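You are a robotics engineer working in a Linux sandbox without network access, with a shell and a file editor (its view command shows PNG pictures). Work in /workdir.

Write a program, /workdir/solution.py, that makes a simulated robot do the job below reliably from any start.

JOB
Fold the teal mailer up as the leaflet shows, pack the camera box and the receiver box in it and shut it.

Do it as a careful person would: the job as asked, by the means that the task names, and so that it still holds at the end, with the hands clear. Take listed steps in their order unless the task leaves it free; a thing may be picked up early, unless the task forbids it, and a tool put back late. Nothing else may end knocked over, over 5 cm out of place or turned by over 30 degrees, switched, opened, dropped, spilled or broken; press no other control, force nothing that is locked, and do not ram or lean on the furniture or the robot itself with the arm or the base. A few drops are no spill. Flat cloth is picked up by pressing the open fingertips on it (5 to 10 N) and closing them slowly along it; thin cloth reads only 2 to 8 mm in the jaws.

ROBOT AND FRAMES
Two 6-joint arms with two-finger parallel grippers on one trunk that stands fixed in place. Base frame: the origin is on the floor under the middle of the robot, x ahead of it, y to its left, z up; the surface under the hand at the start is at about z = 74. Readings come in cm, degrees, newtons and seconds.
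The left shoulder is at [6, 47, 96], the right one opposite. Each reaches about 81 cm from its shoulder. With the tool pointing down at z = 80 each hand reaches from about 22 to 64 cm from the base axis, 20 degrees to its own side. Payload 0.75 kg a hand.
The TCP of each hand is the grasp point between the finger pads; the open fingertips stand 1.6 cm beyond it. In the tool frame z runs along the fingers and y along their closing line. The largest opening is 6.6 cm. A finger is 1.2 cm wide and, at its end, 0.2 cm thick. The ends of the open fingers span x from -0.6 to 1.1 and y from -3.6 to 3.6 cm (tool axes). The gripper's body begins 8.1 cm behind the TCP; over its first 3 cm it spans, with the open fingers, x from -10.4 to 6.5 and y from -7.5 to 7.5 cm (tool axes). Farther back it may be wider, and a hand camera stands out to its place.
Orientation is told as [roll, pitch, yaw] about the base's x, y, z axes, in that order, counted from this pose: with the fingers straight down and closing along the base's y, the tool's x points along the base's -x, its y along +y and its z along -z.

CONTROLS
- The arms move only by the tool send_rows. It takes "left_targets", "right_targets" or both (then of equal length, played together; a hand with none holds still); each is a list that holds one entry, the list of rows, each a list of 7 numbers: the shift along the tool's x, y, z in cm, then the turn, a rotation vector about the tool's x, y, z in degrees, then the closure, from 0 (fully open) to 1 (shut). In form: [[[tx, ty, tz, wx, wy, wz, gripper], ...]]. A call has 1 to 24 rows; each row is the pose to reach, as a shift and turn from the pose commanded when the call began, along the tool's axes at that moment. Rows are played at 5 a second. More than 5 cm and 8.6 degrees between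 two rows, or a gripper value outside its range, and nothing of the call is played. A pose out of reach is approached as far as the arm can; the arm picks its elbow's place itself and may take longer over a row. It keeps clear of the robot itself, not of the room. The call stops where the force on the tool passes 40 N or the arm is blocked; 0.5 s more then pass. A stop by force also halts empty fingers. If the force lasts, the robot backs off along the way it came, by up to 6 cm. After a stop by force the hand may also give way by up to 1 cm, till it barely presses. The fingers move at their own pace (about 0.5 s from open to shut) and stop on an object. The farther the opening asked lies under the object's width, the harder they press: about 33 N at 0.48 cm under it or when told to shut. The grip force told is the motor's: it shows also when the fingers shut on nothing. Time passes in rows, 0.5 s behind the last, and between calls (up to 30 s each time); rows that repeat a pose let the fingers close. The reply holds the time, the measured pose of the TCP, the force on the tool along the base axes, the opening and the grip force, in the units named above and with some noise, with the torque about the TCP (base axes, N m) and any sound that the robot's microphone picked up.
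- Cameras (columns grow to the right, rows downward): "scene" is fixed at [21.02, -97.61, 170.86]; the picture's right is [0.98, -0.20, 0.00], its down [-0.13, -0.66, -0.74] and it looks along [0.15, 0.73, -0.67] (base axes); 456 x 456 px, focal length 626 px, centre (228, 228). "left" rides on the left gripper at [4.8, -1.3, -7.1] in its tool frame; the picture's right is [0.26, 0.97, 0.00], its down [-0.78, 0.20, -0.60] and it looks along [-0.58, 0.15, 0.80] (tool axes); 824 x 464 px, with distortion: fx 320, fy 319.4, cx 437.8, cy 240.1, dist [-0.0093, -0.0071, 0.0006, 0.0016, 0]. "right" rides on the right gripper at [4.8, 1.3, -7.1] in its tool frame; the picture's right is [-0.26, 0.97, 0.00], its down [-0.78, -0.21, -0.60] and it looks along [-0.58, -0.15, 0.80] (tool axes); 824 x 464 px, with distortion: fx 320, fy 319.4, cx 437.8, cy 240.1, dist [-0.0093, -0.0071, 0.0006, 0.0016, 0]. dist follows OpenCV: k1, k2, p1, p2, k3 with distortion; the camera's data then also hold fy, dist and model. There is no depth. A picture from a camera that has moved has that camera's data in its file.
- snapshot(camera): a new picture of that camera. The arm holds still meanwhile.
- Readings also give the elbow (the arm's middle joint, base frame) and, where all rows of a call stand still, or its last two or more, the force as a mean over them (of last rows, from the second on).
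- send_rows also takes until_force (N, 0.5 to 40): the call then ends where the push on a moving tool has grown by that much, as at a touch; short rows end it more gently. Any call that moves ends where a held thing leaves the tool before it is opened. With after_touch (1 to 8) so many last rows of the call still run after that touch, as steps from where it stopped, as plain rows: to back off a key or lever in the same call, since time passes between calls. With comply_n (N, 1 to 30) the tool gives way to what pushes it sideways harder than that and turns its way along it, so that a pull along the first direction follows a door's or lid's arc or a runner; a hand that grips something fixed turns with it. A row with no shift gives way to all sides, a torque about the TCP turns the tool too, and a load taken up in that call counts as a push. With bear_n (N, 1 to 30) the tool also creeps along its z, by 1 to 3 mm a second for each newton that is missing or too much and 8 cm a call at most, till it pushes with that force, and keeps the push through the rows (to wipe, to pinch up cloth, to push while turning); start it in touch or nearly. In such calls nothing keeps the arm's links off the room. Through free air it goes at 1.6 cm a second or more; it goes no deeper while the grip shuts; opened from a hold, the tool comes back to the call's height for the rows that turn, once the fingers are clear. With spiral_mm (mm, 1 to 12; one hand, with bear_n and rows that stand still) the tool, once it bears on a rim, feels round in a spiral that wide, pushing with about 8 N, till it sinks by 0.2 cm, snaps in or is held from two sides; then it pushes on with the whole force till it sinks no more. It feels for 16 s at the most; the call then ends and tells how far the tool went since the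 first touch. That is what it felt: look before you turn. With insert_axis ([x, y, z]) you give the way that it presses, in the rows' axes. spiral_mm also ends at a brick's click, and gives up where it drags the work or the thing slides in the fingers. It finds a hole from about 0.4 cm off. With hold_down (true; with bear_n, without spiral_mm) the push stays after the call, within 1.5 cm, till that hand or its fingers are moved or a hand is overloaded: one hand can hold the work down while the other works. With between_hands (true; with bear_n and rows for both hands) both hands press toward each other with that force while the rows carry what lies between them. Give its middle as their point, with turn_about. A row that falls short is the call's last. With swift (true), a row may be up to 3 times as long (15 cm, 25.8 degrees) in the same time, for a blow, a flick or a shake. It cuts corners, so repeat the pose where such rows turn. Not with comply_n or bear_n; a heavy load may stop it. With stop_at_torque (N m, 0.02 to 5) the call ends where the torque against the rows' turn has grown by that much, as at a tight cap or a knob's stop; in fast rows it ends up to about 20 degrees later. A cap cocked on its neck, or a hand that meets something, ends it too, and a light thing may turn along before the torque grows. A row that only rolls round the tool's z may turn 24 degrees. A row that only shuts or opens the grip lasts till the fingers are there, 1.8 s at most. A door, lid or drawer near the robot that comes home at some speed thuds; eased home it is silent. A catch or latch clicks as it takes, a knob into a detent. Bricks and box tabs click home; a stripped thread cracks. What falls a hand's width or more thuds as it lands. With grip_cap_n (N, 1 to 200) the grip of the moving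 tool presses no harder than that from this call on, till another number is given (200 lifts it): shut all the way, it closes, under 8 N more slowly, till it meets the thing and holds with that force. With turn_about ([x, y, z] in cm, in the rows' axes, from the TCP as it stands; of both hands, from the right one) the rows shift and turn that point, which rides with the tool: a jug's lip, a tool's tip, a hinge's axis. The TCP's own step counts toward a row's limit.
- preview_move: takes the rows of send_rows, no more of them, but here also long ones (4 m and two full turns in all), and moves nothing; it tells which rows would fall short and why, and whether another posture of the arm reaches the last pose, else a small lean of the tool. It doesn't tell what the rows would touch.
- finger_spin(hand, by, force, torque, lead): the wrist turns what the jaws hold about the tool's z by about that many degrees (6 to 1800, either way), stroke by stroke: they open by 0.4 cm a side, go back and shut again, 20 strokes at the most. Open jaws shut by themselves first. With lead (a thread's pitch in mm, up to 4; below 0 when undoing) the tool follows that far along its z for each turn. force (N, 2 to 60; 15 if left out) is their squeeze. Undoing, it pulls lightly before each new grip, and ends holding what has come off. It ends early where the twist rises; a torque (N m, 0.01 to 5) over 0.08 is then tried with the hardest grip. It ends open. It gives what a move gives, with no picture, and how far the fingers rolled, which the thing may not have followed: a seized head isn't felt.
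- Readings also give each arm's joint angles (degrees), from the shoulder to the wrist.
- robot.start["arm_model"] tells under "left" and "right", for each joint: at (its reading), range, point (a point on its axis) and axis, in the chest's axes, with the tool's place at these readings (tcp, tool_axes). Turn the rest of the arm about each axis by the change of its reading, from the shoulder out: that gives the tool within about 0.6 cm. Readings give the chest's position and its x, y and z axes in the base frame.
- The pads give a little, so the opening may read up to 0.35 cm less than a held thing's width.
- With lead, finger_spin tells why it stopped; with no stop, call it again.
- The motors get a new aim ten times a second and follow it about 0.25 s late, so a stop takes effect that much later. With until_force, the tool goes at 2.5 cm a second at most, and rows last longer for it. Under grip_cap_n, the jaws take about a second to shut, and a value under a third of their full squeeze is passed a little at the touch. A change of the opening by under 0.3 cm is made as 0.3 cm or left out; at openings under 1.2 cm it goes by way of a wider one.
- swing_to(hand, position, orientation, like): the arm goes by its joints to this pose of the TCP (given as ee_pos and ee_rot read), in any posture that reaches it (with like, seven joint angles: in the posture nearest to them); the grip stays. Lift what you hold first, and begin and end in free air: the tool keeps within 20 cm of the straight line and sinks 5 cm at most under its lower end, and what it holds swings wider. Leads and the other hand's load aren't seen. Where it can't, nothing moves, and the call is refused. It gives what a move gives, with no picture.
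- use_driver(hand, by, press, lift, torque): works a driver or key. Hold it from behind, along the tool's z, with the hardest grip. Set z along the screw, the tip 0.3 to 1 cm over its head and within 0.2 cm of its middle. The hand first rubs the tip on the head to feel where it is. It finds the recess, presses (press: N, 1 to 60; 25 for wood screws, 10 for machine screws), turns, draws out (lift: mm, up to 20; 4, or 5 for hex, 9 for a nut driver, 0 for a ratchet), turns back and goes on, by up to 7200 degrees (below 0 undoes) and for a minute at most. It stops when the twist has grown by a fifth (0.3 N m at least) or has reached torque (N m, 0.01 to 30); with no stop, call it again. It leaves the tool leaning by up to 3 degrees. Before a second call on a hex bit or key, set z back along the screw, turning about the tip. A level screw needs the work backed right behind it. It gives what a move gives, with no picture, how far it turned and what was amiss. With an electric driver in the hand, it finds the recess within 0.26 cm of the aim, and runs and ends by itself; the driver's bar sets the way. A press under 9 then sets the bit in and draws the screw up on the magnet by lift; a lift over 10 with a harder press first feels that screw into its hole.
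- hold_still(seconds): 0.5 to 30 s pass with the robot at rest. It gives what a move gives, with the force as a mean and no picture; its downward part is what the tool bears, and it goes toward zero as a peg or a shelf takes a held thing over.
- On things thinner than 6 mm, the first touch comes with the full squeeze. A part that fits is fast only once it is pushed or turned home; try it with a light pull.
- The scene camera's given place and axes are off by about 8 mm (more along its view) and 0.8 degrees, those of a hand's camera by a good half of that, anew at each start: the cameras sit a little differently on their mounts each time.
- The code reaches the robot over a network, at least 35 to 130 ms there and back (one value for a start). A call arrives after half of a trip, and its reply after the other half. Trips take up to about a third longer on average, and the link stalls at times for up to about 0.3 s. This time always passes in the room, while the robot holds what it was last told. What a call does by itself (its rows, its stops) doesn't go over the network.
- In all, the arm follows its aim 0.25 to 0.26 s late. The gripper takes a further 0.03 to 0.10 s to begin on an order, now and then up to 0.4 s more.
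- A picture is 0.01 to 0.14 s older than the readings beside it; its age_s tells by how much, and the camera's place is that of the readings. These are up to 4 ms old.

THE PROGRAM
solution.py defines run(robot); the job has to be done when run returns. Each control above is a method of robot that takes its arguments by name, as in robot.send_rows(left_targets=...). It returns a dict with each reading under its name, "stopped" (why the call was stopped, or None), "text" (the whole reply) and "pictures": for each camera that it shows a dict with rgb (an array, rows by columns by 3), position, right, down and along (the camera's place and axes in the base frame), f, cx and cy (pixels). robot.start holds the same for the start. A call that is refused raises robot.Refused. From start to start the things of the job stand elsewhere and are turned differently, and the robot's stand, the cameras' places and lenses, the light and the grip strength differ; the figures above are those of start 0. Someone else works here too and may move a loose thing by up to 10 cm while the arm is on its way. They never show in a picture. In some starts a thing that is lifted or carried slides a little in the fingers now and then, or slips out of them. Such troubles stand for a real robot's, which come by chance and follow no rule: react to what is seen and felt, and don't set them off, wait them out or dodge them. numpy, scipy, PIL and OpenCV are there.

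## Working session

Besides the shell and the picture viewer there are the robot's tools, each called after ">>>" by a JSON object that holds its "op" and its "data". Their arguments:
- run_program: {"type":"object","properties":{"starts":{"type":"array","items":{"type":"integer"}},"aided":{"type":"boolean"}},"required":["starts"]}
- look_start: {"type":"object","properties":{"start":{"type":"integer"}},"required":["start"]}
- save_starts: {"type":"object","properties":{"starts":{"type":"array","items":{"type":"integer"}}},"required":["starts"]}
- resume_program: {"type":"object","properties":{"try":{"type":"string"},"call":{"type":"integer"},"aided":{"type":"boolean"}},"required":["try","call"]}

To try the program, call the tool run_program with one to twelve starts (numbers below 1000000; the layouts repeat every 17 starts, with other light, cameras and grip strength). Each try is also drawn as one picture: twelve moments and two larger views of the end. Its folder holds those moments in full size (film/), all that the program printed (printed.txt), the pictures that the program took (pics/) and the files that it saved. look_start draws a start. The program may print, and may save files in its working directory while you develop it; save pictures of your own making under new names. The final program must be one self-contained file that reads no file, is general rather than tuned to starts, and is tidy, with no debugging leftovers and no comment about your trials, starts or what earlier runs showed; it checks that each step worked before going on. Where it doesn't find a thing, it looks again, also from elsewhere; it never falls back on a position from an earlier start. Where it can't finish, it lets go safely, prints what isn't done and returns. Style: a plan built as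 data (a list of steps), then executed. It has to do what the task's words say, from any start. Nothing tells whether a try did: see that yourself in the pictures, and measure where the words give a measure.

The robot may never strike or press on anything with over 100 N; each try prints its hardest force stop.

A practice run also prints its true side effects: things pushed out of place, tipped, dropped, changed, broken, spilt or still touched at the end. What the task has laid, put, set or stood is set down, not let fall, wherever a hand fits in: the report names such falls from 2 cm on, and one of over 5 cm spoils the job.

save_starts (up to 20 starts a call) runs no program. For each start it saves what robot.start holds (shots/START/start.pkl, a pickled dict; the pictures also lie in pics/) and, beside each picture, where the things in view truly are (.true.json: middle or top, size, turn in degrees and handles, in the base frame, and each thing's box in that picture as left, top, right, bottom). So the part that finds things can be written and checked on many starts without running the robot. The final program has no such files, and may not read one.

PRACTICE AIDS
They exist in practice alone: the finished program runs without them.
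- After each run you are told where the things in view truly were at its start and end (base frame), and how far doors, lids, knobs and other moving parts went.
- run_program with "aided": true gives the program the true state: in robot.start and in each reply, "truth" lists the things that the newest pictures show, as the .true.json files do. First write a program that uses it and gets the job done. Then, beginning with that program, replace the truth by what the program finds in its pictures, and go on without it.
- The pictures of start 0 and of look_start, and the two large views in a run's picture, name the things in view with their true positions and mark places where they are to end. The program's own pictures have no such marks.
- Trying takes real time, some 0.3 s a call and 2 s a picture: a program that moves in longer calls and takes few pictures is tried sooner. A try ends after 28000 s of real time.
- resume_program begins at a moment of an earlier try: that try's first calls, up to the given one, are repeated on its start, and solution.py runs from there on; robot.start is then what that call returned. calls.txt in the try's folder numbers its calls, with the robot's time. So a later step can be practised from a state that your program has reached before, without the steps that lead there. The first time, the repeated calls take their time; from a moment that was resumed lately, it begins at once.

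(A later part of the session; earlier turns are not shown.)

View /workdir/pics/leaf.png

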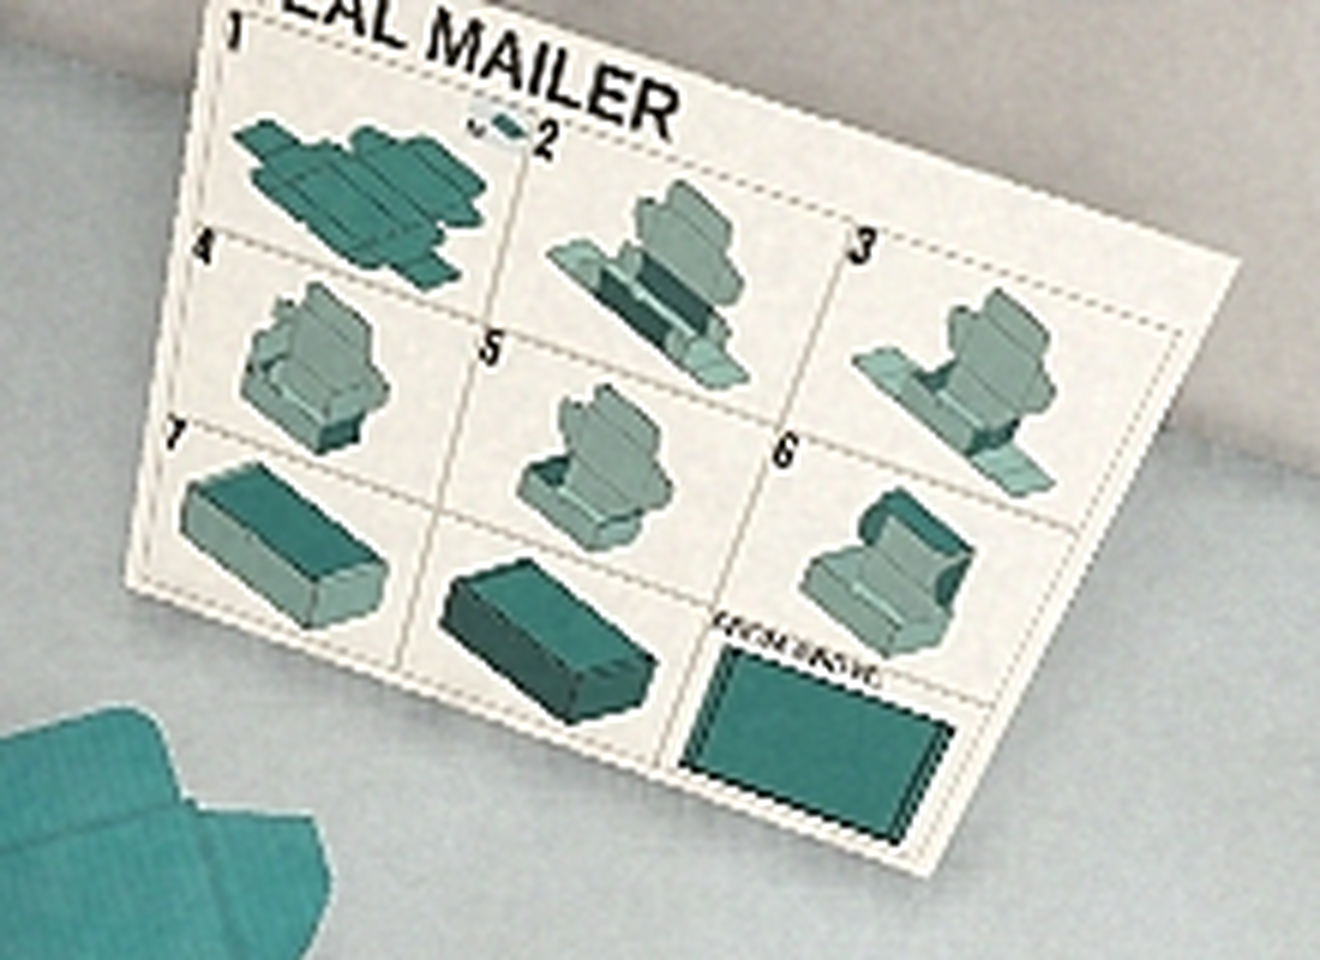

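```bash
cd /workdir; cat > lib.py <<'E'
import numpy as np, time, json
from scipy.spatial.transform import Rotation as Rot, Slerp
np.set_printoptions(precision=2,suppress=True,linewidth=200)
R0=np.diag([-1.,1,-1])
def rpy2R(r): return Rot.from_euler('xyz',r,degrees=True).as_matrix()@R0
def R2rpy(R): return Rot.from_matrix(R@R0).as_euler('xyz',degrees=True)
def rv(v): return Rot.from_rotvec(v,degrees=True).as_matrix()
def torv(R): return Rot.from_matrix(R).as_rotvec(degrees=True)
def Rz(a): return rv([0,0,a])
def Ry(a): return rv([0,a,0])
def Rx(a): return rv([a,0,0])
def unit(v): v=np.array(v,float); return v/np.linalg.norm(v)
def frame(z,x=None,y=None):
    z=unit(z)
    if x is not None:
        x=unit(np.array(x,float)-z*np.dot(x,z)); y=np.cross(z,x)
    else:
        y=unit(np.array(y,float)-z*np.dot(y,z)); x=np.cross(y,z)
    return np.c_[x,y,z]
class Bot:
    def __init__(s,robot):
        s.r=robot; s.last=robot.start; s.cmd={}; s.g={}
        for h in ('left','right'):
            s.cmd[h]=s.meas(h); s.g[h]=0.0
    def meas(s,h): return np.array(s.last[h+'_ee_pos'],float),rpy2R(s.last[h+'_ee_rot'])
    def rows(s,h,ps):
        p0,Rr=s.cmd[h]
        return [[*map(float,Rr.T@(p-p0)),*map(float,torv(Rr.T@R)),float(g)] for p,R,g in ps]
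    def send(s,paths,**kw):
        a={h+'_targets':[s.rows(h,ps)] for h,ps in paths.items()}
        s.last=s.r.send_rows(**a,**kw)
        for h,ps in paths.items():
            s.cmd[h]=(ps[-1][0],ps[-1][1]); s.g[h]=ps[-1][2]
            if s.last['stopped']: s.cmd[h]=s.meas(h)
        return s.last
    def go(s,goals,step=3.,turn=7.,hold=0,**kw):
        G={}; n=1
        for h,t in goals.items():
            p=s.cmd[h][0] if t[0] is None else np.array(t[0],float)
            R=s.cmd[h][1] if len(t)<2 or t[1] is None else t[1]
            g=s.g[h] if len(t)<3 or t[2] is None else t[2]
            G[h]=(p,R,g)
            n=max(n,int(np.ceil(max(np.linalg.norm(p-s.cmd[h][0])/step,np.linalg.norm(torv(s.cmd[h][1].T@R))/turn))))
        P={}
        for h,(p,R,g) in G.items():
            p0,Rr=s.cmd[h]; w=torv(Rr.T@R)
            P[h]=[(p0+(p-p0)*k/n,Rr@rv(w*k/n),g) for k in range(1,n+1)]+[(p,R,g)]*hold
        return s.play(P,**kw)
    def play(s,P,**kw):
        n=len(next(iter(P.values())))
        for i in range(0,n,24):
            r=s.send({h:v[i:i+24] for h,v in P.items()},**kw)
            if r['stopped']: print('STOP',r['stopped']); break
        return r
    def snap(s,c):
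        r=s.r.snapshot(camera=c); s.lastsnap=r; return r
    def show(s,h,tag=''):
        p,R=s.meas(h); c=s.cmd[h]
        print(tag,h,'t',s.last['clock'],'pos',p,'err',p-c[0],'rerr',torv(R@c[1].T),'F',s.last[h+'_force'],'w',s.last[h+'_gripper_width'])
E
cat > solution.py <<'E'
import sys,os
sys.path.insert(0,'/workdir')
from lib import *
def run(robot):
    print(os.getcwd(), [a for a in dir(robot) if not a.startswith('_')])
    b=Bot(robot)
    print(robot.start.keys())
    t=time.time()
    r=b.go({'left':([25,20,105],rpy2R([0,0,0])),'right':([25,-30,105],rpy2R([0,0,0]))},hold=2)
    print(time.time()-t); print(r['text']); print(r.keys(), r['pictures'].keys())
    b.show('left'); b.show('right')
    r=b.snap('scene'); print(r.keys()); print(r['text']); print(time.time()-t)
    # camera straight down over the mailer
    for p in ([30,10,100],[30,14,88],[38,10,90]):
        r=b.go({'left':(p,rpy2R([0,30,0]))},hold=2); b.show('left')
        r=b.snap('left')
    r=b.go({'left':([48,12,95],rpy2R([0,-20,0]))},hold=2); b.show('left')
    r=b.snap('left')
    r=b.go({'left':([35,12,95],rpy2R([0,0,0]),1)},hold=4); b.show('left')
    r=b.snap('left'); r=b.snap('scene')
    print(r.get('truth'))
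    print(robot.preview_move(left_targets=[[[0,-50,0,0,0,0,1]]]))
E
```

```text
(no output)
```

>>> {"op": "run_program", "data": {"starts": [13], "aided": true}}

```text
start 13: the program ran to its end; ended at 14 s after 14 calls; force stops 0; side effects: none; picture: runs/002_start13/film.png
truly, at the start (base frame, cm): teal mailer middle [33.6, 6.8, 74.1], turned -89.0 degrees; camera box middle [37.5, 40.2, 75.0], turned 51.0 degrees; teal mailer inside top [34.0, 6.8, 74.3], turned -89.0 degrees; receiver box middle [38.2, -22.7, 74.9], turned 99.0 degrees; teal mailer left wall top middle [33.3, 22.8, 74.1], turned to 0.0 degrees (shut 90.0, open 0.0); teal mailer left inner wall middle [33.2, 26.2, 74.1], turned to 0.0 degrees (shut 90.0, open 0.0); teal mailer left outer wall middle [33.4, 19.3, 74.1], turned to -0.0 degrees (shut 90.0, open 0.0); teal mailer left back ear middle [42.1, 18.5, 74.1], turned to 0.0 degrees (shut 90.0, open 0.0); teal mailer right front ear middle [25.2, -4.8, 74.1], turned to -0.0 degrees (shut 90.0, open 0.0); teal mailer right outer wall middle [33.8, -5.7, 74.1], turned to -0.0 degrees (shut 90.0, open 0.0); teal mailer right wall top middle [33.9, -9.2, 74.1], turned to 0.0 degrees (shut 90.0, open 0.0); teal mailer left front ear middle [24.7, 18.2, 74.1], turned to -0.0 degrees (shut 90.0, open 0.0); teal mailer right inner wall middle [34.0, -12.6, 74.1], turned to 0.0 degrees (shut 90.0, open 0.0); teal mailer front wall middle [24.8, 6.7, 74.1], turned to 0.0 degrees (shut 90.0, open 0.0); teal mailer right back ear middle [42.5, -4.5, 74.1], turned to 0.0 degrees (shut 90.0, open 0.0); teal mailer left lid wing middle [50.9, 17.7, 74.1], turned to 0.0 degrees (shut 90.0, open 0.0)
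truly, at the end (base frame, cm): teal mailer middle [33.6, 6.8, 74.1], turned -89.0 degrees; camera box middle [37.5, 40.2, 75.0], turned 51.0 degrees; teal mailer inside top [34.0, 6.8, 74.3], turned -89.0 degrees; receiver box middle [38.2, -22.7, 74.9], turned 99.0 degrees; teal mailer left outer wall middle [33.4, 19.3, 74.1], turned to -0.0 degrees (shut 90.0, open 0.0); teal mailer back wall middle [42.4, 7.0, 74.1], turned to -0.0 degrees (shut 90.0, open 0.0); teal mailer left back ear middle [42.1, 18.5, 74.1], turned to 0.0 degrees (shut 90.0, open 0.0); teal mailer left wall top middle [33.3, 22.8, 74.1], turned to 0.0 degrees (shut 90.0, open 0.0); teal mailer front wall middle [24.8, 6.7, 74.1], turned to 0.0 degrees (shut 90.0, open 0.0); teal mailer left front ear middle [24.7, 18.2, 74.1], turned to -0.0 degrees (shut 90.0, open 0.0); teal mailer left inner wall middle [33.2, 26.2, 74.1], turned to 0.0 degrees (shut 90.0, open 0.0); teal mailer left lid wing middle [50.9, 17.7, 74.1], turned to 0.0 degrees (shut 90.0, open 0.0); teal mailer lid middle [51.0, 7.2, 74.1], turned to -0.0 degrees (shut 90.0, open 0.0); teal mailer right outer wall middle [33.8, -5.7, 74.1], turned to -0.0 degrees (shut 90.0, open 0.0); teal mailer right back ear middle [42.5, -4.5, 74.1], turned to 0.0 degrees (shut 90.0, open 0.0); teal mailer right front ear middle [25.2, -4.8, 74.1], turned to -0.0 degrees (shut 90.0, open 0.0)
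truly, parts that move: teal mailer left wall top turns from 90 (shut) to 0 (open) degrees: 0 at the start, 0 to 0 on the way, 0 at the end; teal mailer left inner wall turns from 90 (shut) to 0 (open) degrees: 0 at the start, 0 to 0 on the way, 0 at the end; teal mailer left outer wall turns from 90 (shut) to 0 (open) degrees: -0 at the start, -0 to -0 on the way, -0 at the end; teal mailer left back ear turns from 90 (shut) to 0 (open) degrees: 0 at the start, 0 to 0 on the way, 0 at the end; teal mailer right front ear turns from 90 (shut) to 0 (open) degrees: -0 at the start, -0 to -0 on the way, -0 at the end; teal mailer right outer wall turns from 90 (shut) to 0 (open) degrees: -0 at the start, -0 to -0 on the way, -0 at the end; teal mailer right wall top turns from 90 (shut) to 0 (open) degrees: 0 at the start, 0 to 0 on the way, 0 at the end; teal mailer left front ear turns from 90 (shut) to 0 (open) degrees: -0 at the start, -0 to -0 on the way, -0 at the end
ceiver box', 'centre': [38.2, -22.7, 74.9], 'size': [7.2, 4.2, 1.9], 'yaw': 99.0, 'tilt': 0, 'foot_top_z': [74.0, 75.9]}, {'name': 'teal mailer left outer wall', 'centre': [33.4, 19.3, 74.1], 'moves': 'turns', 'axis': [1.0, 0.02, 0.0], 'pivot': [33.4, 16.2, 74.1], 'now': -0.0, 'shut_open': [90.0, 0.0]}, {'name': 'teal mailer back wall', 'centre': [42.4, 7.0, 74.1], 'moves': 'turns', 'axis': [0.02, -1.0, 0.0], 'pivot': [39.2, 6.9, 74.1], 'now': -0.0, 'shut_open': [90.0, 0.0]}, {'name': 'teal mailer left back ear', 'centre': [42.1, 18.5, 74.1], 'handles': [[41.6, 20.4, 74.1]], 'moves': 'turns', 'axis': [1.0, 0.02, 0.0], 'pivot': [42.3, 16.0, 74.1], 'now': 0.0, 'shut_open': [90.0, 0.0]}, {'name': 'teal mailer left wall top', 'centre': [33.3, 22.8, 74.1], 'moves': 'turns', 'axis': [1.0, 0.02, 0.0], 'pivot':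 [33.3, 22.5, 74.1], 'now': 0.0, 'shut_open': [90.0, 0.0]}, {'name': 'teal mailer front wall', 'centre': [24.8, 6.7, 74.1], 'moves': 'turns', 'axis': [-0.02, 1.0, 0.0], 'pivot': [28.0, 6.7, 74.1], 'now': 0.0, 'shut_open': [90.0, 0.0]}, {'name': 'teal mailer left front ear', 'centre': [24.7, 18.2, 74.1], 'handles': [[25.1, 20.1, 74.1]], 'moves': 'turns', 'axis': [1.0, 0.02, 0.0], 'pivot': [24.6, 15.7, 74.1], 'now': -0.0, 'shut_open': [90.0, 0.0]}, {'name': 'teal mailer left inner wall', 'centre': [33.2, 26.2, 74.1], 'handles': [[33.2, 28.6, 74.1]], 'moves': 'turns', 'axis': [1.0, 0.02, 0.0], 'pivot': [33.3, 23.1, 74.1], 'now': 0.0, 'shut_open': [90.0, 0.0]}, {'name': 'teal mailer left lid wing', 'centre': [50.9, 17.7, 74.1], 'handles': [[52.0, 20.0, 74.1]], 'moves': 'turns', 'axis': [1.0, 0.02, 0.0], 'pivot': [50.7, 15.3, 74.1], 'now': 0.0, 'shut_open': [90.0, 0.0]}, {'name': 'teal mailer lid', 'centre': [51.0, 7.2, 74.1], 'moves': 'turns', 'axis': [0.02, -1.0, 0.0], 'pivot': [45.5, 7.1, 74.1], 'now': -0.0, 'shut_open': [90.0, 0.0]}, {'name': 'teal mailer right outer wall', 'centre': [33.8, -5.7, 74.1], 'moves': 'turns', 'axis': [-1.0, -0.02, 0.0], 'pivot': [33.8, -2.5, 74.1], 'now': -0.0, 'shut_open': [90.0, 0.0]}, {'name': 'teal mailer right back ear', 'centre': [42.5, -4.5, 74.1], 'handles': [[42.1, -6.5, 74.1]], 'moves': 'turns', 'axis': [-1.0, -0.02, 0.0], 'pivot': [42.6, -2.0, 74.1], 'now': 0.0, 'shut_open': [90.0, 0.0]}, {'name': 'teal mailer right front ear', 'centre': [25.2, -4.8, 74.1], 'handles': [[25.6, -6.8, 74.1]], 'moves': 'turns', 'axis': [-1.0, -0.02, 0.0], 'pivot': [24.9, -2.3, 74.1], 'now': -0.0, 'shut_open': [90.0, 0.0]}], 'pictures': {}}
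```

```bash
cd /workdir; ls -R runs/002_start13 | head -50; cut -c1-400 runs/002_start13/printed.txt | head -70; cat runs/002_start13/calls.txt
```

```text
runs/002_start13:
calls.txt
film
film.png
pics
printed.txt
solution.py

runs/002_start13/film:
00_0s.png
01_0s.png
02_3s.png
03_3s.png
04_9s.png
05_9s.png
06_14s.png
07_14s.png
08_14s.png
09_14s.png
10_14s.png
11_14s.png

runs/002_start13/pics:
000_left.json
000_left.png
000_right.json
000_right.png
000_scene.json
000_scene.png
002_scene.json
002_scene.png
004_left.json
004_left.png
006_left.json
006_left.png
009_left.json
009_left.png
011_left.json
011_left.png
014_left.json
014_left.png
015_scene.json
015_scene.png
/workdir/runs/002_start13 ['Refused', 'start']
dict_keys(['stopped', 'text', 'clock', 'left_ee_pos', 'left_ee_rot', 'left_force', 'left_torque', 'left_gripper_width', 'left_finger_force', 'left_joint angles', 'left_elbow', 'right_ee_pos', 'right_ee_rot', 'right_force', 'right_torque', 'right_gripper_width', 'right_finger_force', 'right_joint angles', 'right_elbow', 'chest position', 'chest axes', 'truth', 'pictures', 'arm_model'])
2.8868799209594727
clock: 2.8
left_ee_pos: [25.3, 19.9, 104.74]
left_ee_rot: [0.6, 0.2, -0.3]
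left_force: [5.1, -5.5, 1.9]
left_mean force: [4.13, -5.1, 2.03]
left_torque: [0.1, 0.15, -0.03]
left_gripper_width: 6.6
left_finger_force: 0.0
left_joint angles: [54.6, -4.5, 0.0, 97.7, -0.1, 87.5, 54.3]
left_elbow: [8.12, 44.09, 126.39]
right_ee_pos: [24.96, -29.87, 104.98]
right_ee_rot: [0.3, 0.1, 0.0]
right_force: [3.7, 4.8, 2.6]
right_mean force: [3.81, 3.77, 2.7]
right_torque: [-0.1, 0.15, -0.02]
right_gripper_width: 6.6
right_finger_force: 0.1
right_joint angles: [41.9, -19.6, 0.0, 112.2, 0.3, 87.4, 41.8]
right_elbow: [2.69, -50.01, 126.3]
left joints allow a turn about the tool's z of: [230.0, -120.0]
right joints allow a turn about the tool's z of: [130.0, -210.0]
chest position: [0.01, -0.01, 95.99]
chest axes: [[1.0, 0.0, 0.0], [0.0, 1.0, 0.0], [0.0, 0.0, 1.0]]
dict_keys(['stopped', 'text', 'clock', 'left_ee_pos', 'left_ee_rot', 'left_force', 'left_mean force', 'left_torque', 'left_gripper_width', 'left_finger_force', 'left_joint angles', 'left_elbow', 'right_ee_pos', 'right_ee_rot', 'right_force', 'right_mean force', 'right_torque', 'right_gripper_width', 'right_finger_force', 'right_joint angles', 'right_elbow', "left joints allow a turn about the tool
 left t 2.8 pos [ 25.3   19.9  104.74] err [ 0.3  -0.1  -0.26] rerr [ 0.6  0.2 -0.3] F [5.1, -5.5, 1.9] w 6.6
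 right t 2.8 pos [ 24.96 -29.87 104.98] err [-0.04  0.13 -0.02] rerr [ 0.3  0.1 -0. ] F [3.7, 4.8, 2.6] w 6.6
dict_keys(['stopped', 'text', 'taken', 'truth', 'pictures'])
taken
3.7871782779693604
 left t 4.8 pos [ 30.02   9.92 100.06] err [ 0.02 -0.08  0.06] rerr [ 0.09 -0.4  -0.25] F [-7.0, 8.2, -2.9] w 6.6
 left t 6.9 pos [30.27 13.83 88.52] err [ 0.27 -0.17  0.52] rerr [-0.35 -0.4  -0.2 ] F [1.8, -1.6, 2.2] w 6.6
 left t 8.7 pos [37.96  9.98 90.09] err [-0.04 -0.02  0.09] rerr [-0.  -0.2 -0.3] F [-9.2, 8.0, -0.3] w 6.6
 left t 11.4 pos [47.95 11.99 93.94] err [-0.05 -0.01 -1.06] rerr [ 0.66  1.   -0.07] F [8.6, -8.5, 0.3] w 6.6
 left t 13.8 pos [35.12 11.85 94.43] err [ 0.12 -0.15 -0.57] rerr [ 0.7  0.2 -0.2] F [5.4, -6.5, -0.8] w 0.0
[{'name': 'teal mailer', 'centre': [33.6, 6.8, 74.1], 'size': [18.6, 11.3, 0.3], 'yaw': -89.0, 'tilt': 0, 'foot_top_z': [74.0, 74.3]}, {'name': 'camera box', 'centre': [37.5, 40.2, 75.0], 'size': [5.8, 4.6, 2.0], 'yaw': 51.0, 'tilt': 0, 'foot_top_z': [74.0, 76.0]}, {'name': 'teal mailer inside', 'top': [34.0, 6.8, 74.3], 'size': [14.2, 8.6], 'yaw': -89.0}, {'name': 'receiver box', 'centre': [38.2,
{'stopped': None, 'text': 'left hand would fall short: row 1 (row 1: the arm is stretched; short by 35.5 cm and 0.0 degrees; no clear posture reaches the last pose from here)', 'left hand would fall short': 'row 1 (row 1: the arm is stretched; short by 35.5 cm and 0.0 degrees; no clear posture reaches the last pose from here)', 'truth': [{'name': 'teal mailer', 'centre': [33.6, 6.8, 74.1], 'size':
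1 2.8 s send_rows
2 2.8 s snapshot
3 4.8 s send_rows
4 4.9 s snapshot
5 6.9 s send_rows
6 6.9 s snapshot
7 8.7 s send_rows
8 8.8 s snapshot
9 11.4 s send_rows
10 11.4 s snapshot
11 13.8 s send_rows
12 14.0 s snapshot
13 14.1 s snapshot
14 14.1 s preview_move
```

```bash
cd /workdir; cat > mont.py <<'E'
#!/usr/bin/env python3
"""mont.py out cols scale files... (file:x0,y0,x1,y1 crops)"""
import sys
from PIL import Image, ImageDraw
out,cols,sc=sys.argv[1],int(sys.argv[2]),float(sys.argv[3])
ims=[]
for f in sys.argv[4:]:
    crop=None
    if ':' in f: f,c=f.split(':'); crop=tuple(map(int,c.split(',')))
    im=Image.open(f).convert('RGB')
    if crop: im=im.crop(crop)
    im=im.resize((int(im.width*sc),int(im.height*sc)),Image.LANCZOS)
    ImageDraw.Draw(im).text((3,3),f.split('/')[-1][:-4],fill=(255,0,0))
    ims.append(im)
w=max(i.width for i in ims); h=max(i.height for i in ims)
M=Image.new('RGB',(w*cols,h*((len(ims)+cols-1)//cols)))
for k,i in enumerate(ims): M.paste(i,(w*(k%cols),h*(k//cols)))
M.save('/workdir/pics/'+out+'.png')
E
chmod +x mont.py; P=runs/002_start13/pics; ./mont.py m 2 1 $P/004_left.png $P/006_left.png $P/009_left.png $P/014_left.png; python3 -c "
from PIL import Image
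print(Image.open('runs/002_start13/film.png').size, Image.open('runs/002_start13/film/05_9s.png').size)"
```

```text
(1280, 1000) (640, 400)
```

View /workdir/pics/m.png

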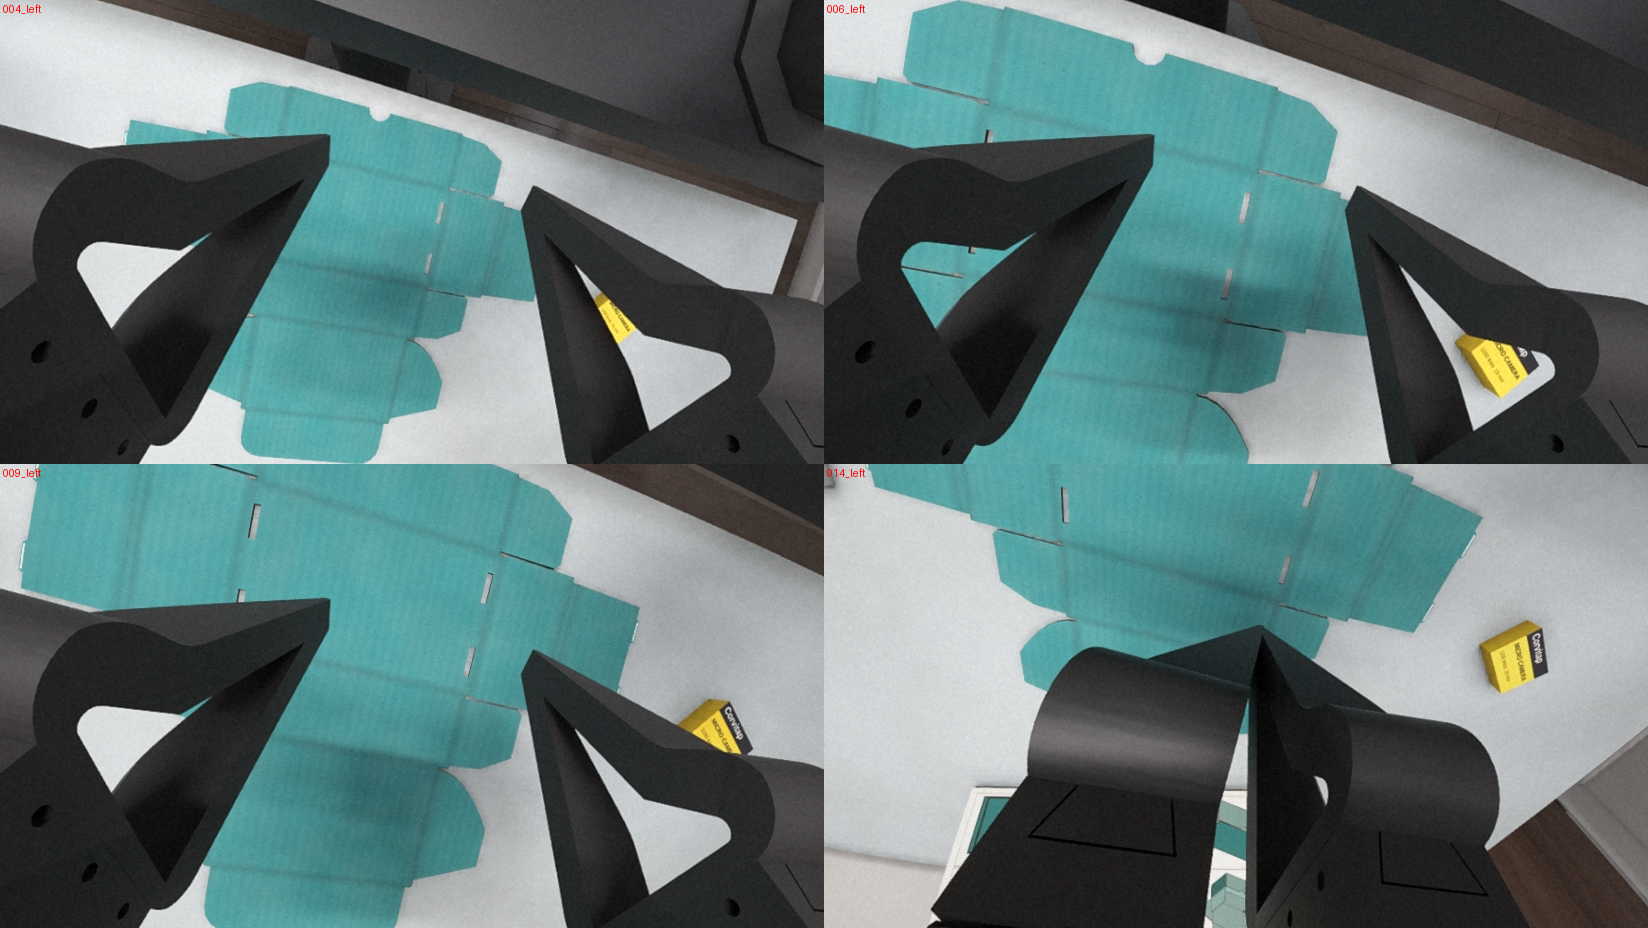

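View /workdir/runs/002_start13/film.png

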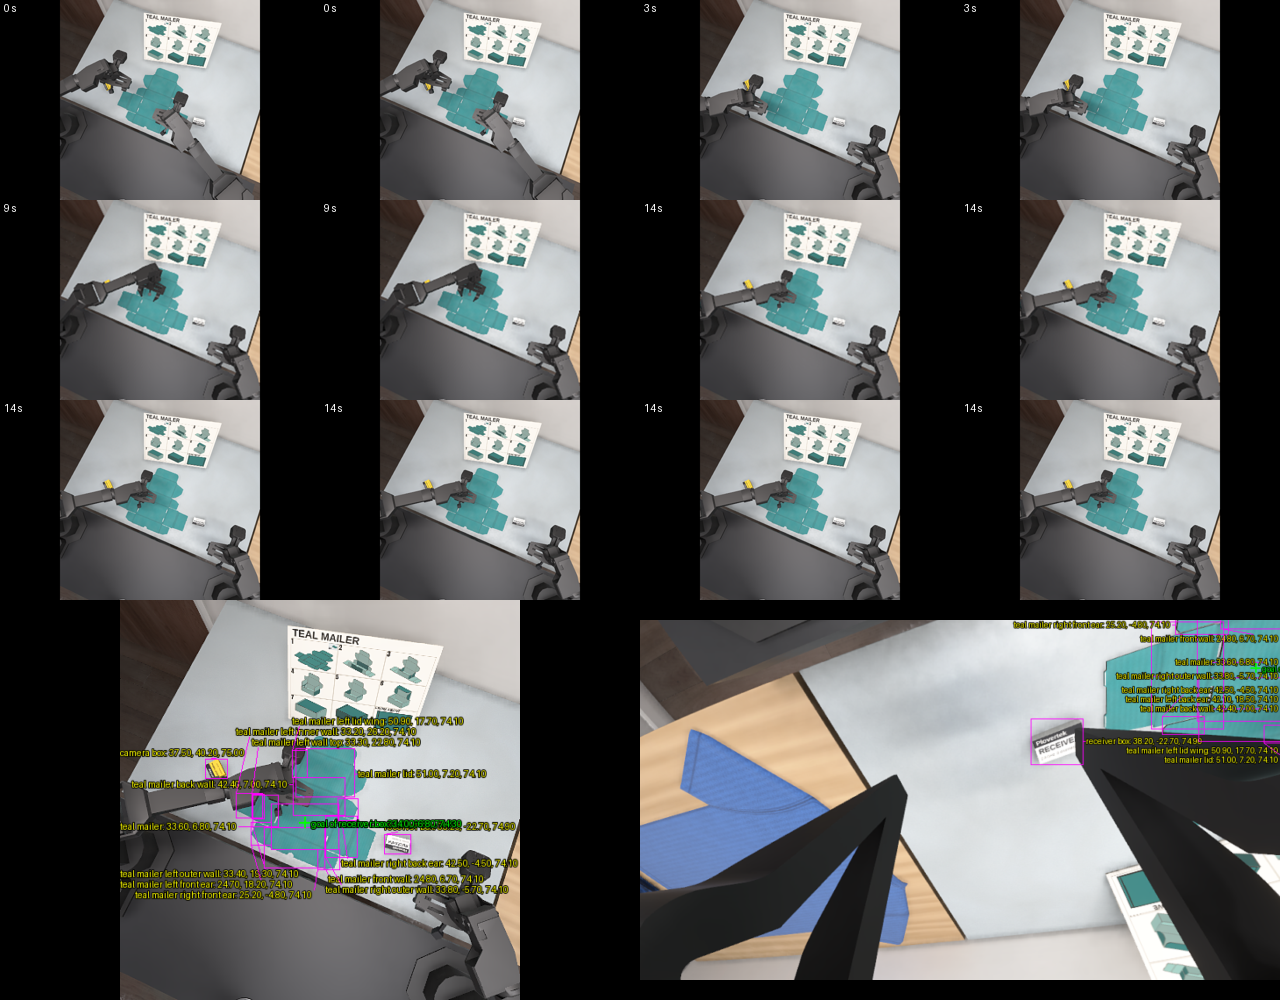

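```bash
cd /workdir; cat > vis.py <<'E'
import numpy as np, cv2, json
from PIL import Image
from lib import *
def load(f):
    d=json.load(open(f+'.json')); d['rgb']=np.array(Image.open(f+'.png').convert('RGB')); return d
def camR(p): return np.c_[p['right'],p['down'],p['along']]
def proj(p,P,R=None,t=None):
    R=camR(p) if R is None else R; t=np.array(p['position']) if t is None else t
    q=(np.asarray(P,float)-t)@R; z=np.maximum(q[...,2],1e-3); x=q[...,0]/z; y=q[...,1]/z
    if 'dist' in p:
        k1,k2,p1,p2,k3=p['dist']; r=np.minimum(x*x+y*y,4); f=1+k1*r+k2*r*r+k3*r**3
        x,y=x*f+2*p1*x*y+p2*(r+2*x*x),y*f+p1*(r+2*y*y)+2*p2*x*y
    return np.stack([p['f']*x+p['cx']-.5,p.get('fy',p['f'])*y+p['cy']-.5],-1)
def rect(p,c,a,xr=(-15,32),yr=(-26,26),ppc=20,R=None,t=None,z=74.15):
    X,Y=np.meshgrid(np.arange(xr[1],xr[0],-1/ppc),np.arange(yr[1],yr[0],-1/ppc),indexing='ij')
    P=np.stack([X,Y,0*X],-1)@Rz(a).T+[c[0],c[1],z]
    uv=proj(p,P,R,t).astype(np.float32)
    return cv2.remap(p['rgb'],uv[...,0],uv[...,1],cv2.INTER_CUBIC)
E
python3 -c "
from vis import *
ims=[]
for f in ['002_scene','004_left']:
    p=load('runs/002_start13/pics/'+f)
    im=rect(p,(33.6,6.8),1,ppc=16)
    for x in (-11.9,-5.65,5.65,11.95,23,28.55): cv2.line(im,(0,int((32-x)*16)),(2000,int((32-x)*16)),(255,0,0),1)
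    for y in (9.33,15.63,16.3,22.5):
        for s in (1,-1): cv2.line(im,(int((26-s*y)*16),0),(int((26-s*y)*16),2000),(255,0,0),1)
    ims.append(im)
Image.fromarray(np.hstack(ims)).save('pics/m.png')
"
```

```text
(no output)
```

View /workdir/pics/m.png

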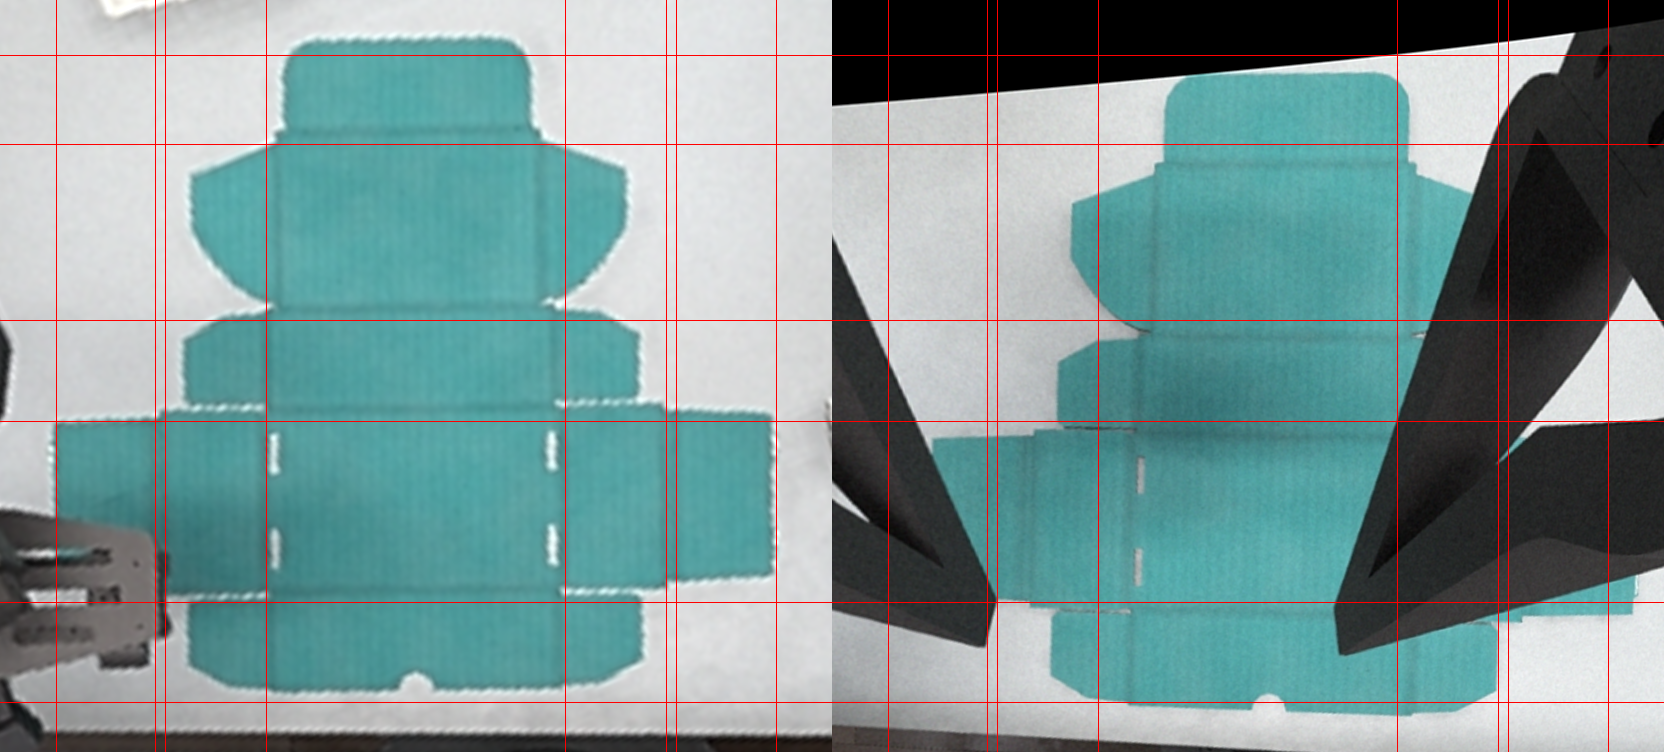

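```bash
cd /workdir; cat > solution.py <<'E'
import sys,os
sys.path.insert(0,'/workdir')
from lib import *
CAM={'left':(np.array([4.8,-1.3,-7.1]),frame([-.58,.15,.8],x=[.26,.97,0])),'right':(np.array([4.8,1.3,-7.1]),frame([-.58,-.15,.8],x=[-.26,.97,0]))}
def campose(h,pos,along,down):
    Rc=frame(along,y=down); R=Rc@CAM[h][1].T
    return np.array(pos)-R@CAM[h][0],R
def run(robot):
    b=Bot(robot)
    p,R=campose('left',[38,22,97],[0,-1,0.0],[0,0,1])
    print(p,R2rpy(R))
    b.go({'left':(p,R,0),'right':([38,-12,87],rpy2R([0,0,0]),1)},hold=3); b.show('left'); b.show('right')
    b.snap('left')
    b.go({'right':([38,-12,87],rpy2R([0,0,90]),1)},hold=3); b.show('right'); b.snap('left')
    b.go({'right':([38,-12,87],rpy2R([0,0,90]),0)},hold=3); b.show('right'); b.snap('left')
    for g in (0,.25,.5,.75,.9,1):
        b.go({'right':(None,None,g)},hold=4); b.show('right'); b.snap('right')
    b.snap('scene')
E
```

```text
(no output)
```

>>> {"op": "run_program", "data": {"starts": [13]}}

```text
start 13: the program ran to its end; ended at 22 s after 19 calls; force stops 0; side effects: none; picture: runs/003_start13/film.png
truly, at the start (base frame, cm): teal mailer middle [33.6, 6.8, 74.1], turned -89.0 degrees; camera box middle [37.5, 40.2, 75.0], turned 51.0 degrees; teal mailer inside top [34.0, 6.8, 74.3], turned -89.0 degrees; receiver box middle [38.2, -22.7, 74.9], turned 99.0 degrees; teal mailer left wall top middle [33.3, 22.8, 74.1], turned to 0.0 degrees (shut 90.0, open 0.0); teal mailer left inner wall middle [33.2, 26.2, 74.1], turned to 0.0 degrees (shut 90.0, open 0.0); teal mailer left outer wall middle [33.4, 19.3, 74.1], turned to -0.0 degrees (shut 90.0, open 0.0); teal mailer left back ear middle [42.1, 18.5, 74.1], turned to 0.0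 degrees (shut 90.0, open 0.0); teal mailer right front ear middle [25.2, -4.8, 74.1], turned to -0.0 degrees (shut 90.0, open 0.0); teal mailer right outer wall middle [33.8, -5.7, 74.1], turned to -0.0 degrees (shut 90.0, open 0.0); teal mailer right wall top middle [33.9, -9.2, 74.1], turned to 0.0 degrees (shut 90.0, open 0.0); teal mailer left front ear middle [24.7, 18.2, 74.1], turned to -0.0 degrees (shut 90.0, open 0.0); teal mailer right inner wall middle [34.0, -12.6, 74.1], turned to 0.0 degrees (shut 90.0, open 0.0); teal mailer front wall middle [24.8, 6.7, 74.1], turned to 0.0 degrees (shut 90.0, open 0.0); teal mailer right back ear middle [42.5, -4.5, 74.1], turned to 0.0 degrees (shut 90.0, open 0.0); teal mailer left lid wing middle [50.9, 17.7, 74.1], turned to 0.0 degrees (shut 90.0, open 0.0)
truly, at the end (base frame, cm): teal mailer middle [33.6, 6.8, 74.1], turned -89.0 degrees; camera box middle [37.5, 40.2, 75.0], turned 51.0 degrees; teal mailer inside top [34.0, 6.8, 74.3], turned -89.0 degrees; receiver box middle [38.2, -22.7, 74.9], turned 99.0 degrees; teal mailer right inner wall middle [34.0, -12.6, 74.1], turned to 0.0 degrees (shut 90.0, open 0.0); teal mailer right wall top middle [33.9, -9.2, 74.1], turned to 0.0 degrees (shut 90.0, open 0.0); teal mailer right outer wall middle [33.8, -5.7, 74.1], turned to -0.0 degrees (shut 90.0, open 0.0); teal mailer right back ear middle [42.5, -4.5, 74.1], turned to 0.0 degrees (shut 90.0, open 0.0); teal mailer right front ear middle [25.2, -4.8, 74.1], turned to -0.0 degrees (shut 90.0, open 0.0); teal mailer right lid wing middle [51.3, -3.4, 74.1], turned to 0.0 degrees (shut 90.0, open 0.0); teal mailer back wall middle [42.4, 7.0, 74.1], turned to -0.0 degrees (shut 90.0, open 0.0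); teal mailer left back ear middle [42.1, 18.5, 74.1], turned to 0.0 degrees (shut 90.0, open 0.0); teal mailer left outer wall middle [33.4, 19.3, 74.1], turned to -0.0 degrees (shut 90.0, open 0.0); teal mailer left wall top middle [33.3, 22.8, 74.1], turned to 0.0 degrees (shut 90.0, open 0.0); teal mailer front wall middle [24.8, 6.7, 74.1], turned to 0.0 degrees (shut 90.0, open 0.0); teal mailer left lid wing middle [50.9, 17.7, 74.1], turned to 0.0 degrees (shut 90.0, open 0.0)
truly, parts that move: teal mailer left wall top turns from 90 (shut) to 0 (open) degrees: 0 at the start, 0 to 0 on the way, 0 at the end; teal mailer left inner wall turns from 90 (shut) to 0 (open) degrees: 0 at the start, 0 to 0 on the way, 0 at the end; teal mailer left outer wall turns from 90 (shut) to 0 (open) degrees: -0 at the start, -0 to -0 on the way, -0 at the end; teal mailer left back ear turns from 90 (shut) to 0 (open) degrees: 0 at the start, 0 to 0 on the way, 0 at the end; teal mailer right front ear turns from 90 (shut) to 0 (open) degrees: -0 at the start, -0 to -0 on the way, -0 at the end; teal mailer right outer wall turns from 90 (shut) to 0 (open) degrees: -0 at the start, -0 to -0 on the way, -0 at the end; teal mailer right wall top turns from 90 (shut) to 0 (open) degrees: 0 at the start, 0 to 0 on the way, 0 at the end; teal mailer left front ear turns from 90 (shut) to 0 (open) degrees: -0 at the start, -0 to -0 on the way, -0 at the end
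[38.06 13.34 96.72] [  19.07  -50.64 -113.79]
 left t 4.6 pos [37.88 13.42 96.75] err [-0.18  0.08  0.03] rerr [ 0.15 -0.01 -0.07] F [-4.1, 2.1, 0.1] w 6.6
 right t 4.6 pos [ 37.94 -11.69  87.51] err [-0.06  0.31  0.51] rerr [0.4 0.  0.1] F [0.5, 1.8, 2.4] w 0.0
 right t 8.4 pos [ 37.92 -11.92  87.17] err [-0.08  0.08  0.17] rerr [ 0.3 -0.  -0.1] F [0.5, 1.4, 0.7] w 0.0
 right t 10.3 pos [ 37.93 -11.91  87.15] err [-0.07  0.09  0.15] rerr [ 0.3 -0.  -0.1] F [0.4, 1.4, 1.1] w 6.6
 right t 11.9 pos [ 37.93 -11.92  87.14] err [-0.07  0.08  0.14] rerr [ 0.3 -0.  -0.1] F [0.8, 1.1, 0.6] w 6.6
 right t 14.2 pos [ 37.93 -11.92  87.12] err [-0.07  0.08  0.12] rerr [ 0.3 -0.  -0.1] F [0.9, 0.5, 0.9] w 5.01
 right t 16.0 pos [ 37.95 -11.93  87.13] err [-0.05  0.07  0.13] rerr [ 0.3 -0.  -0.1] F [0.1, 1.3, 1.1] w 3.3
 right t 17.9 pos [ 37.95 -11.93  87.12] err [-0.05  0.07  0.12] rerr [ 0.3 -0.  -0.1] F [0.9, 1.3, 0.1] w 1.6
 right t 19.7 pos [ 37.95 -11.94  87.11] err [-0.05  0.06  0.11] rerr [ 0.3 -0.  -0.1] F [0.2, 0.7, 0.5] w 0.6
 right t 21.4 pos [ 37.95 -11.95  87.1 ] err [-0.05  0.05  0.1 ] rerr [ 0.3 -0.  -0.1] F [0.9, 0.4, 0.2] w 0.0
```

```bash
cd /workdir; P=runs/003_start13/pics; ls $P | grep png | tr '\n' ' '; F=($(ls $P/*_left.png | tail -3)); R=($(ls $P/*_right.png | tail -6)); ./mont.py m 3 1.6 ${F[0]}:270,0,620,464 ${F[1]}:270,0,620,464 ${F[2]}:270,0,620,464; ./mont.py m2 2 1 ${R[0]} ${R[2]} ${R[3]} ${R[5]}
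```

```text
000_left.png 000_right.png 000_scene.png 002_left.png 005_left.png 007_left.png 009_right.png 012_right.png 014_right.png 016_right.png 019_right.png 021_right.png 022_scene.png 
```

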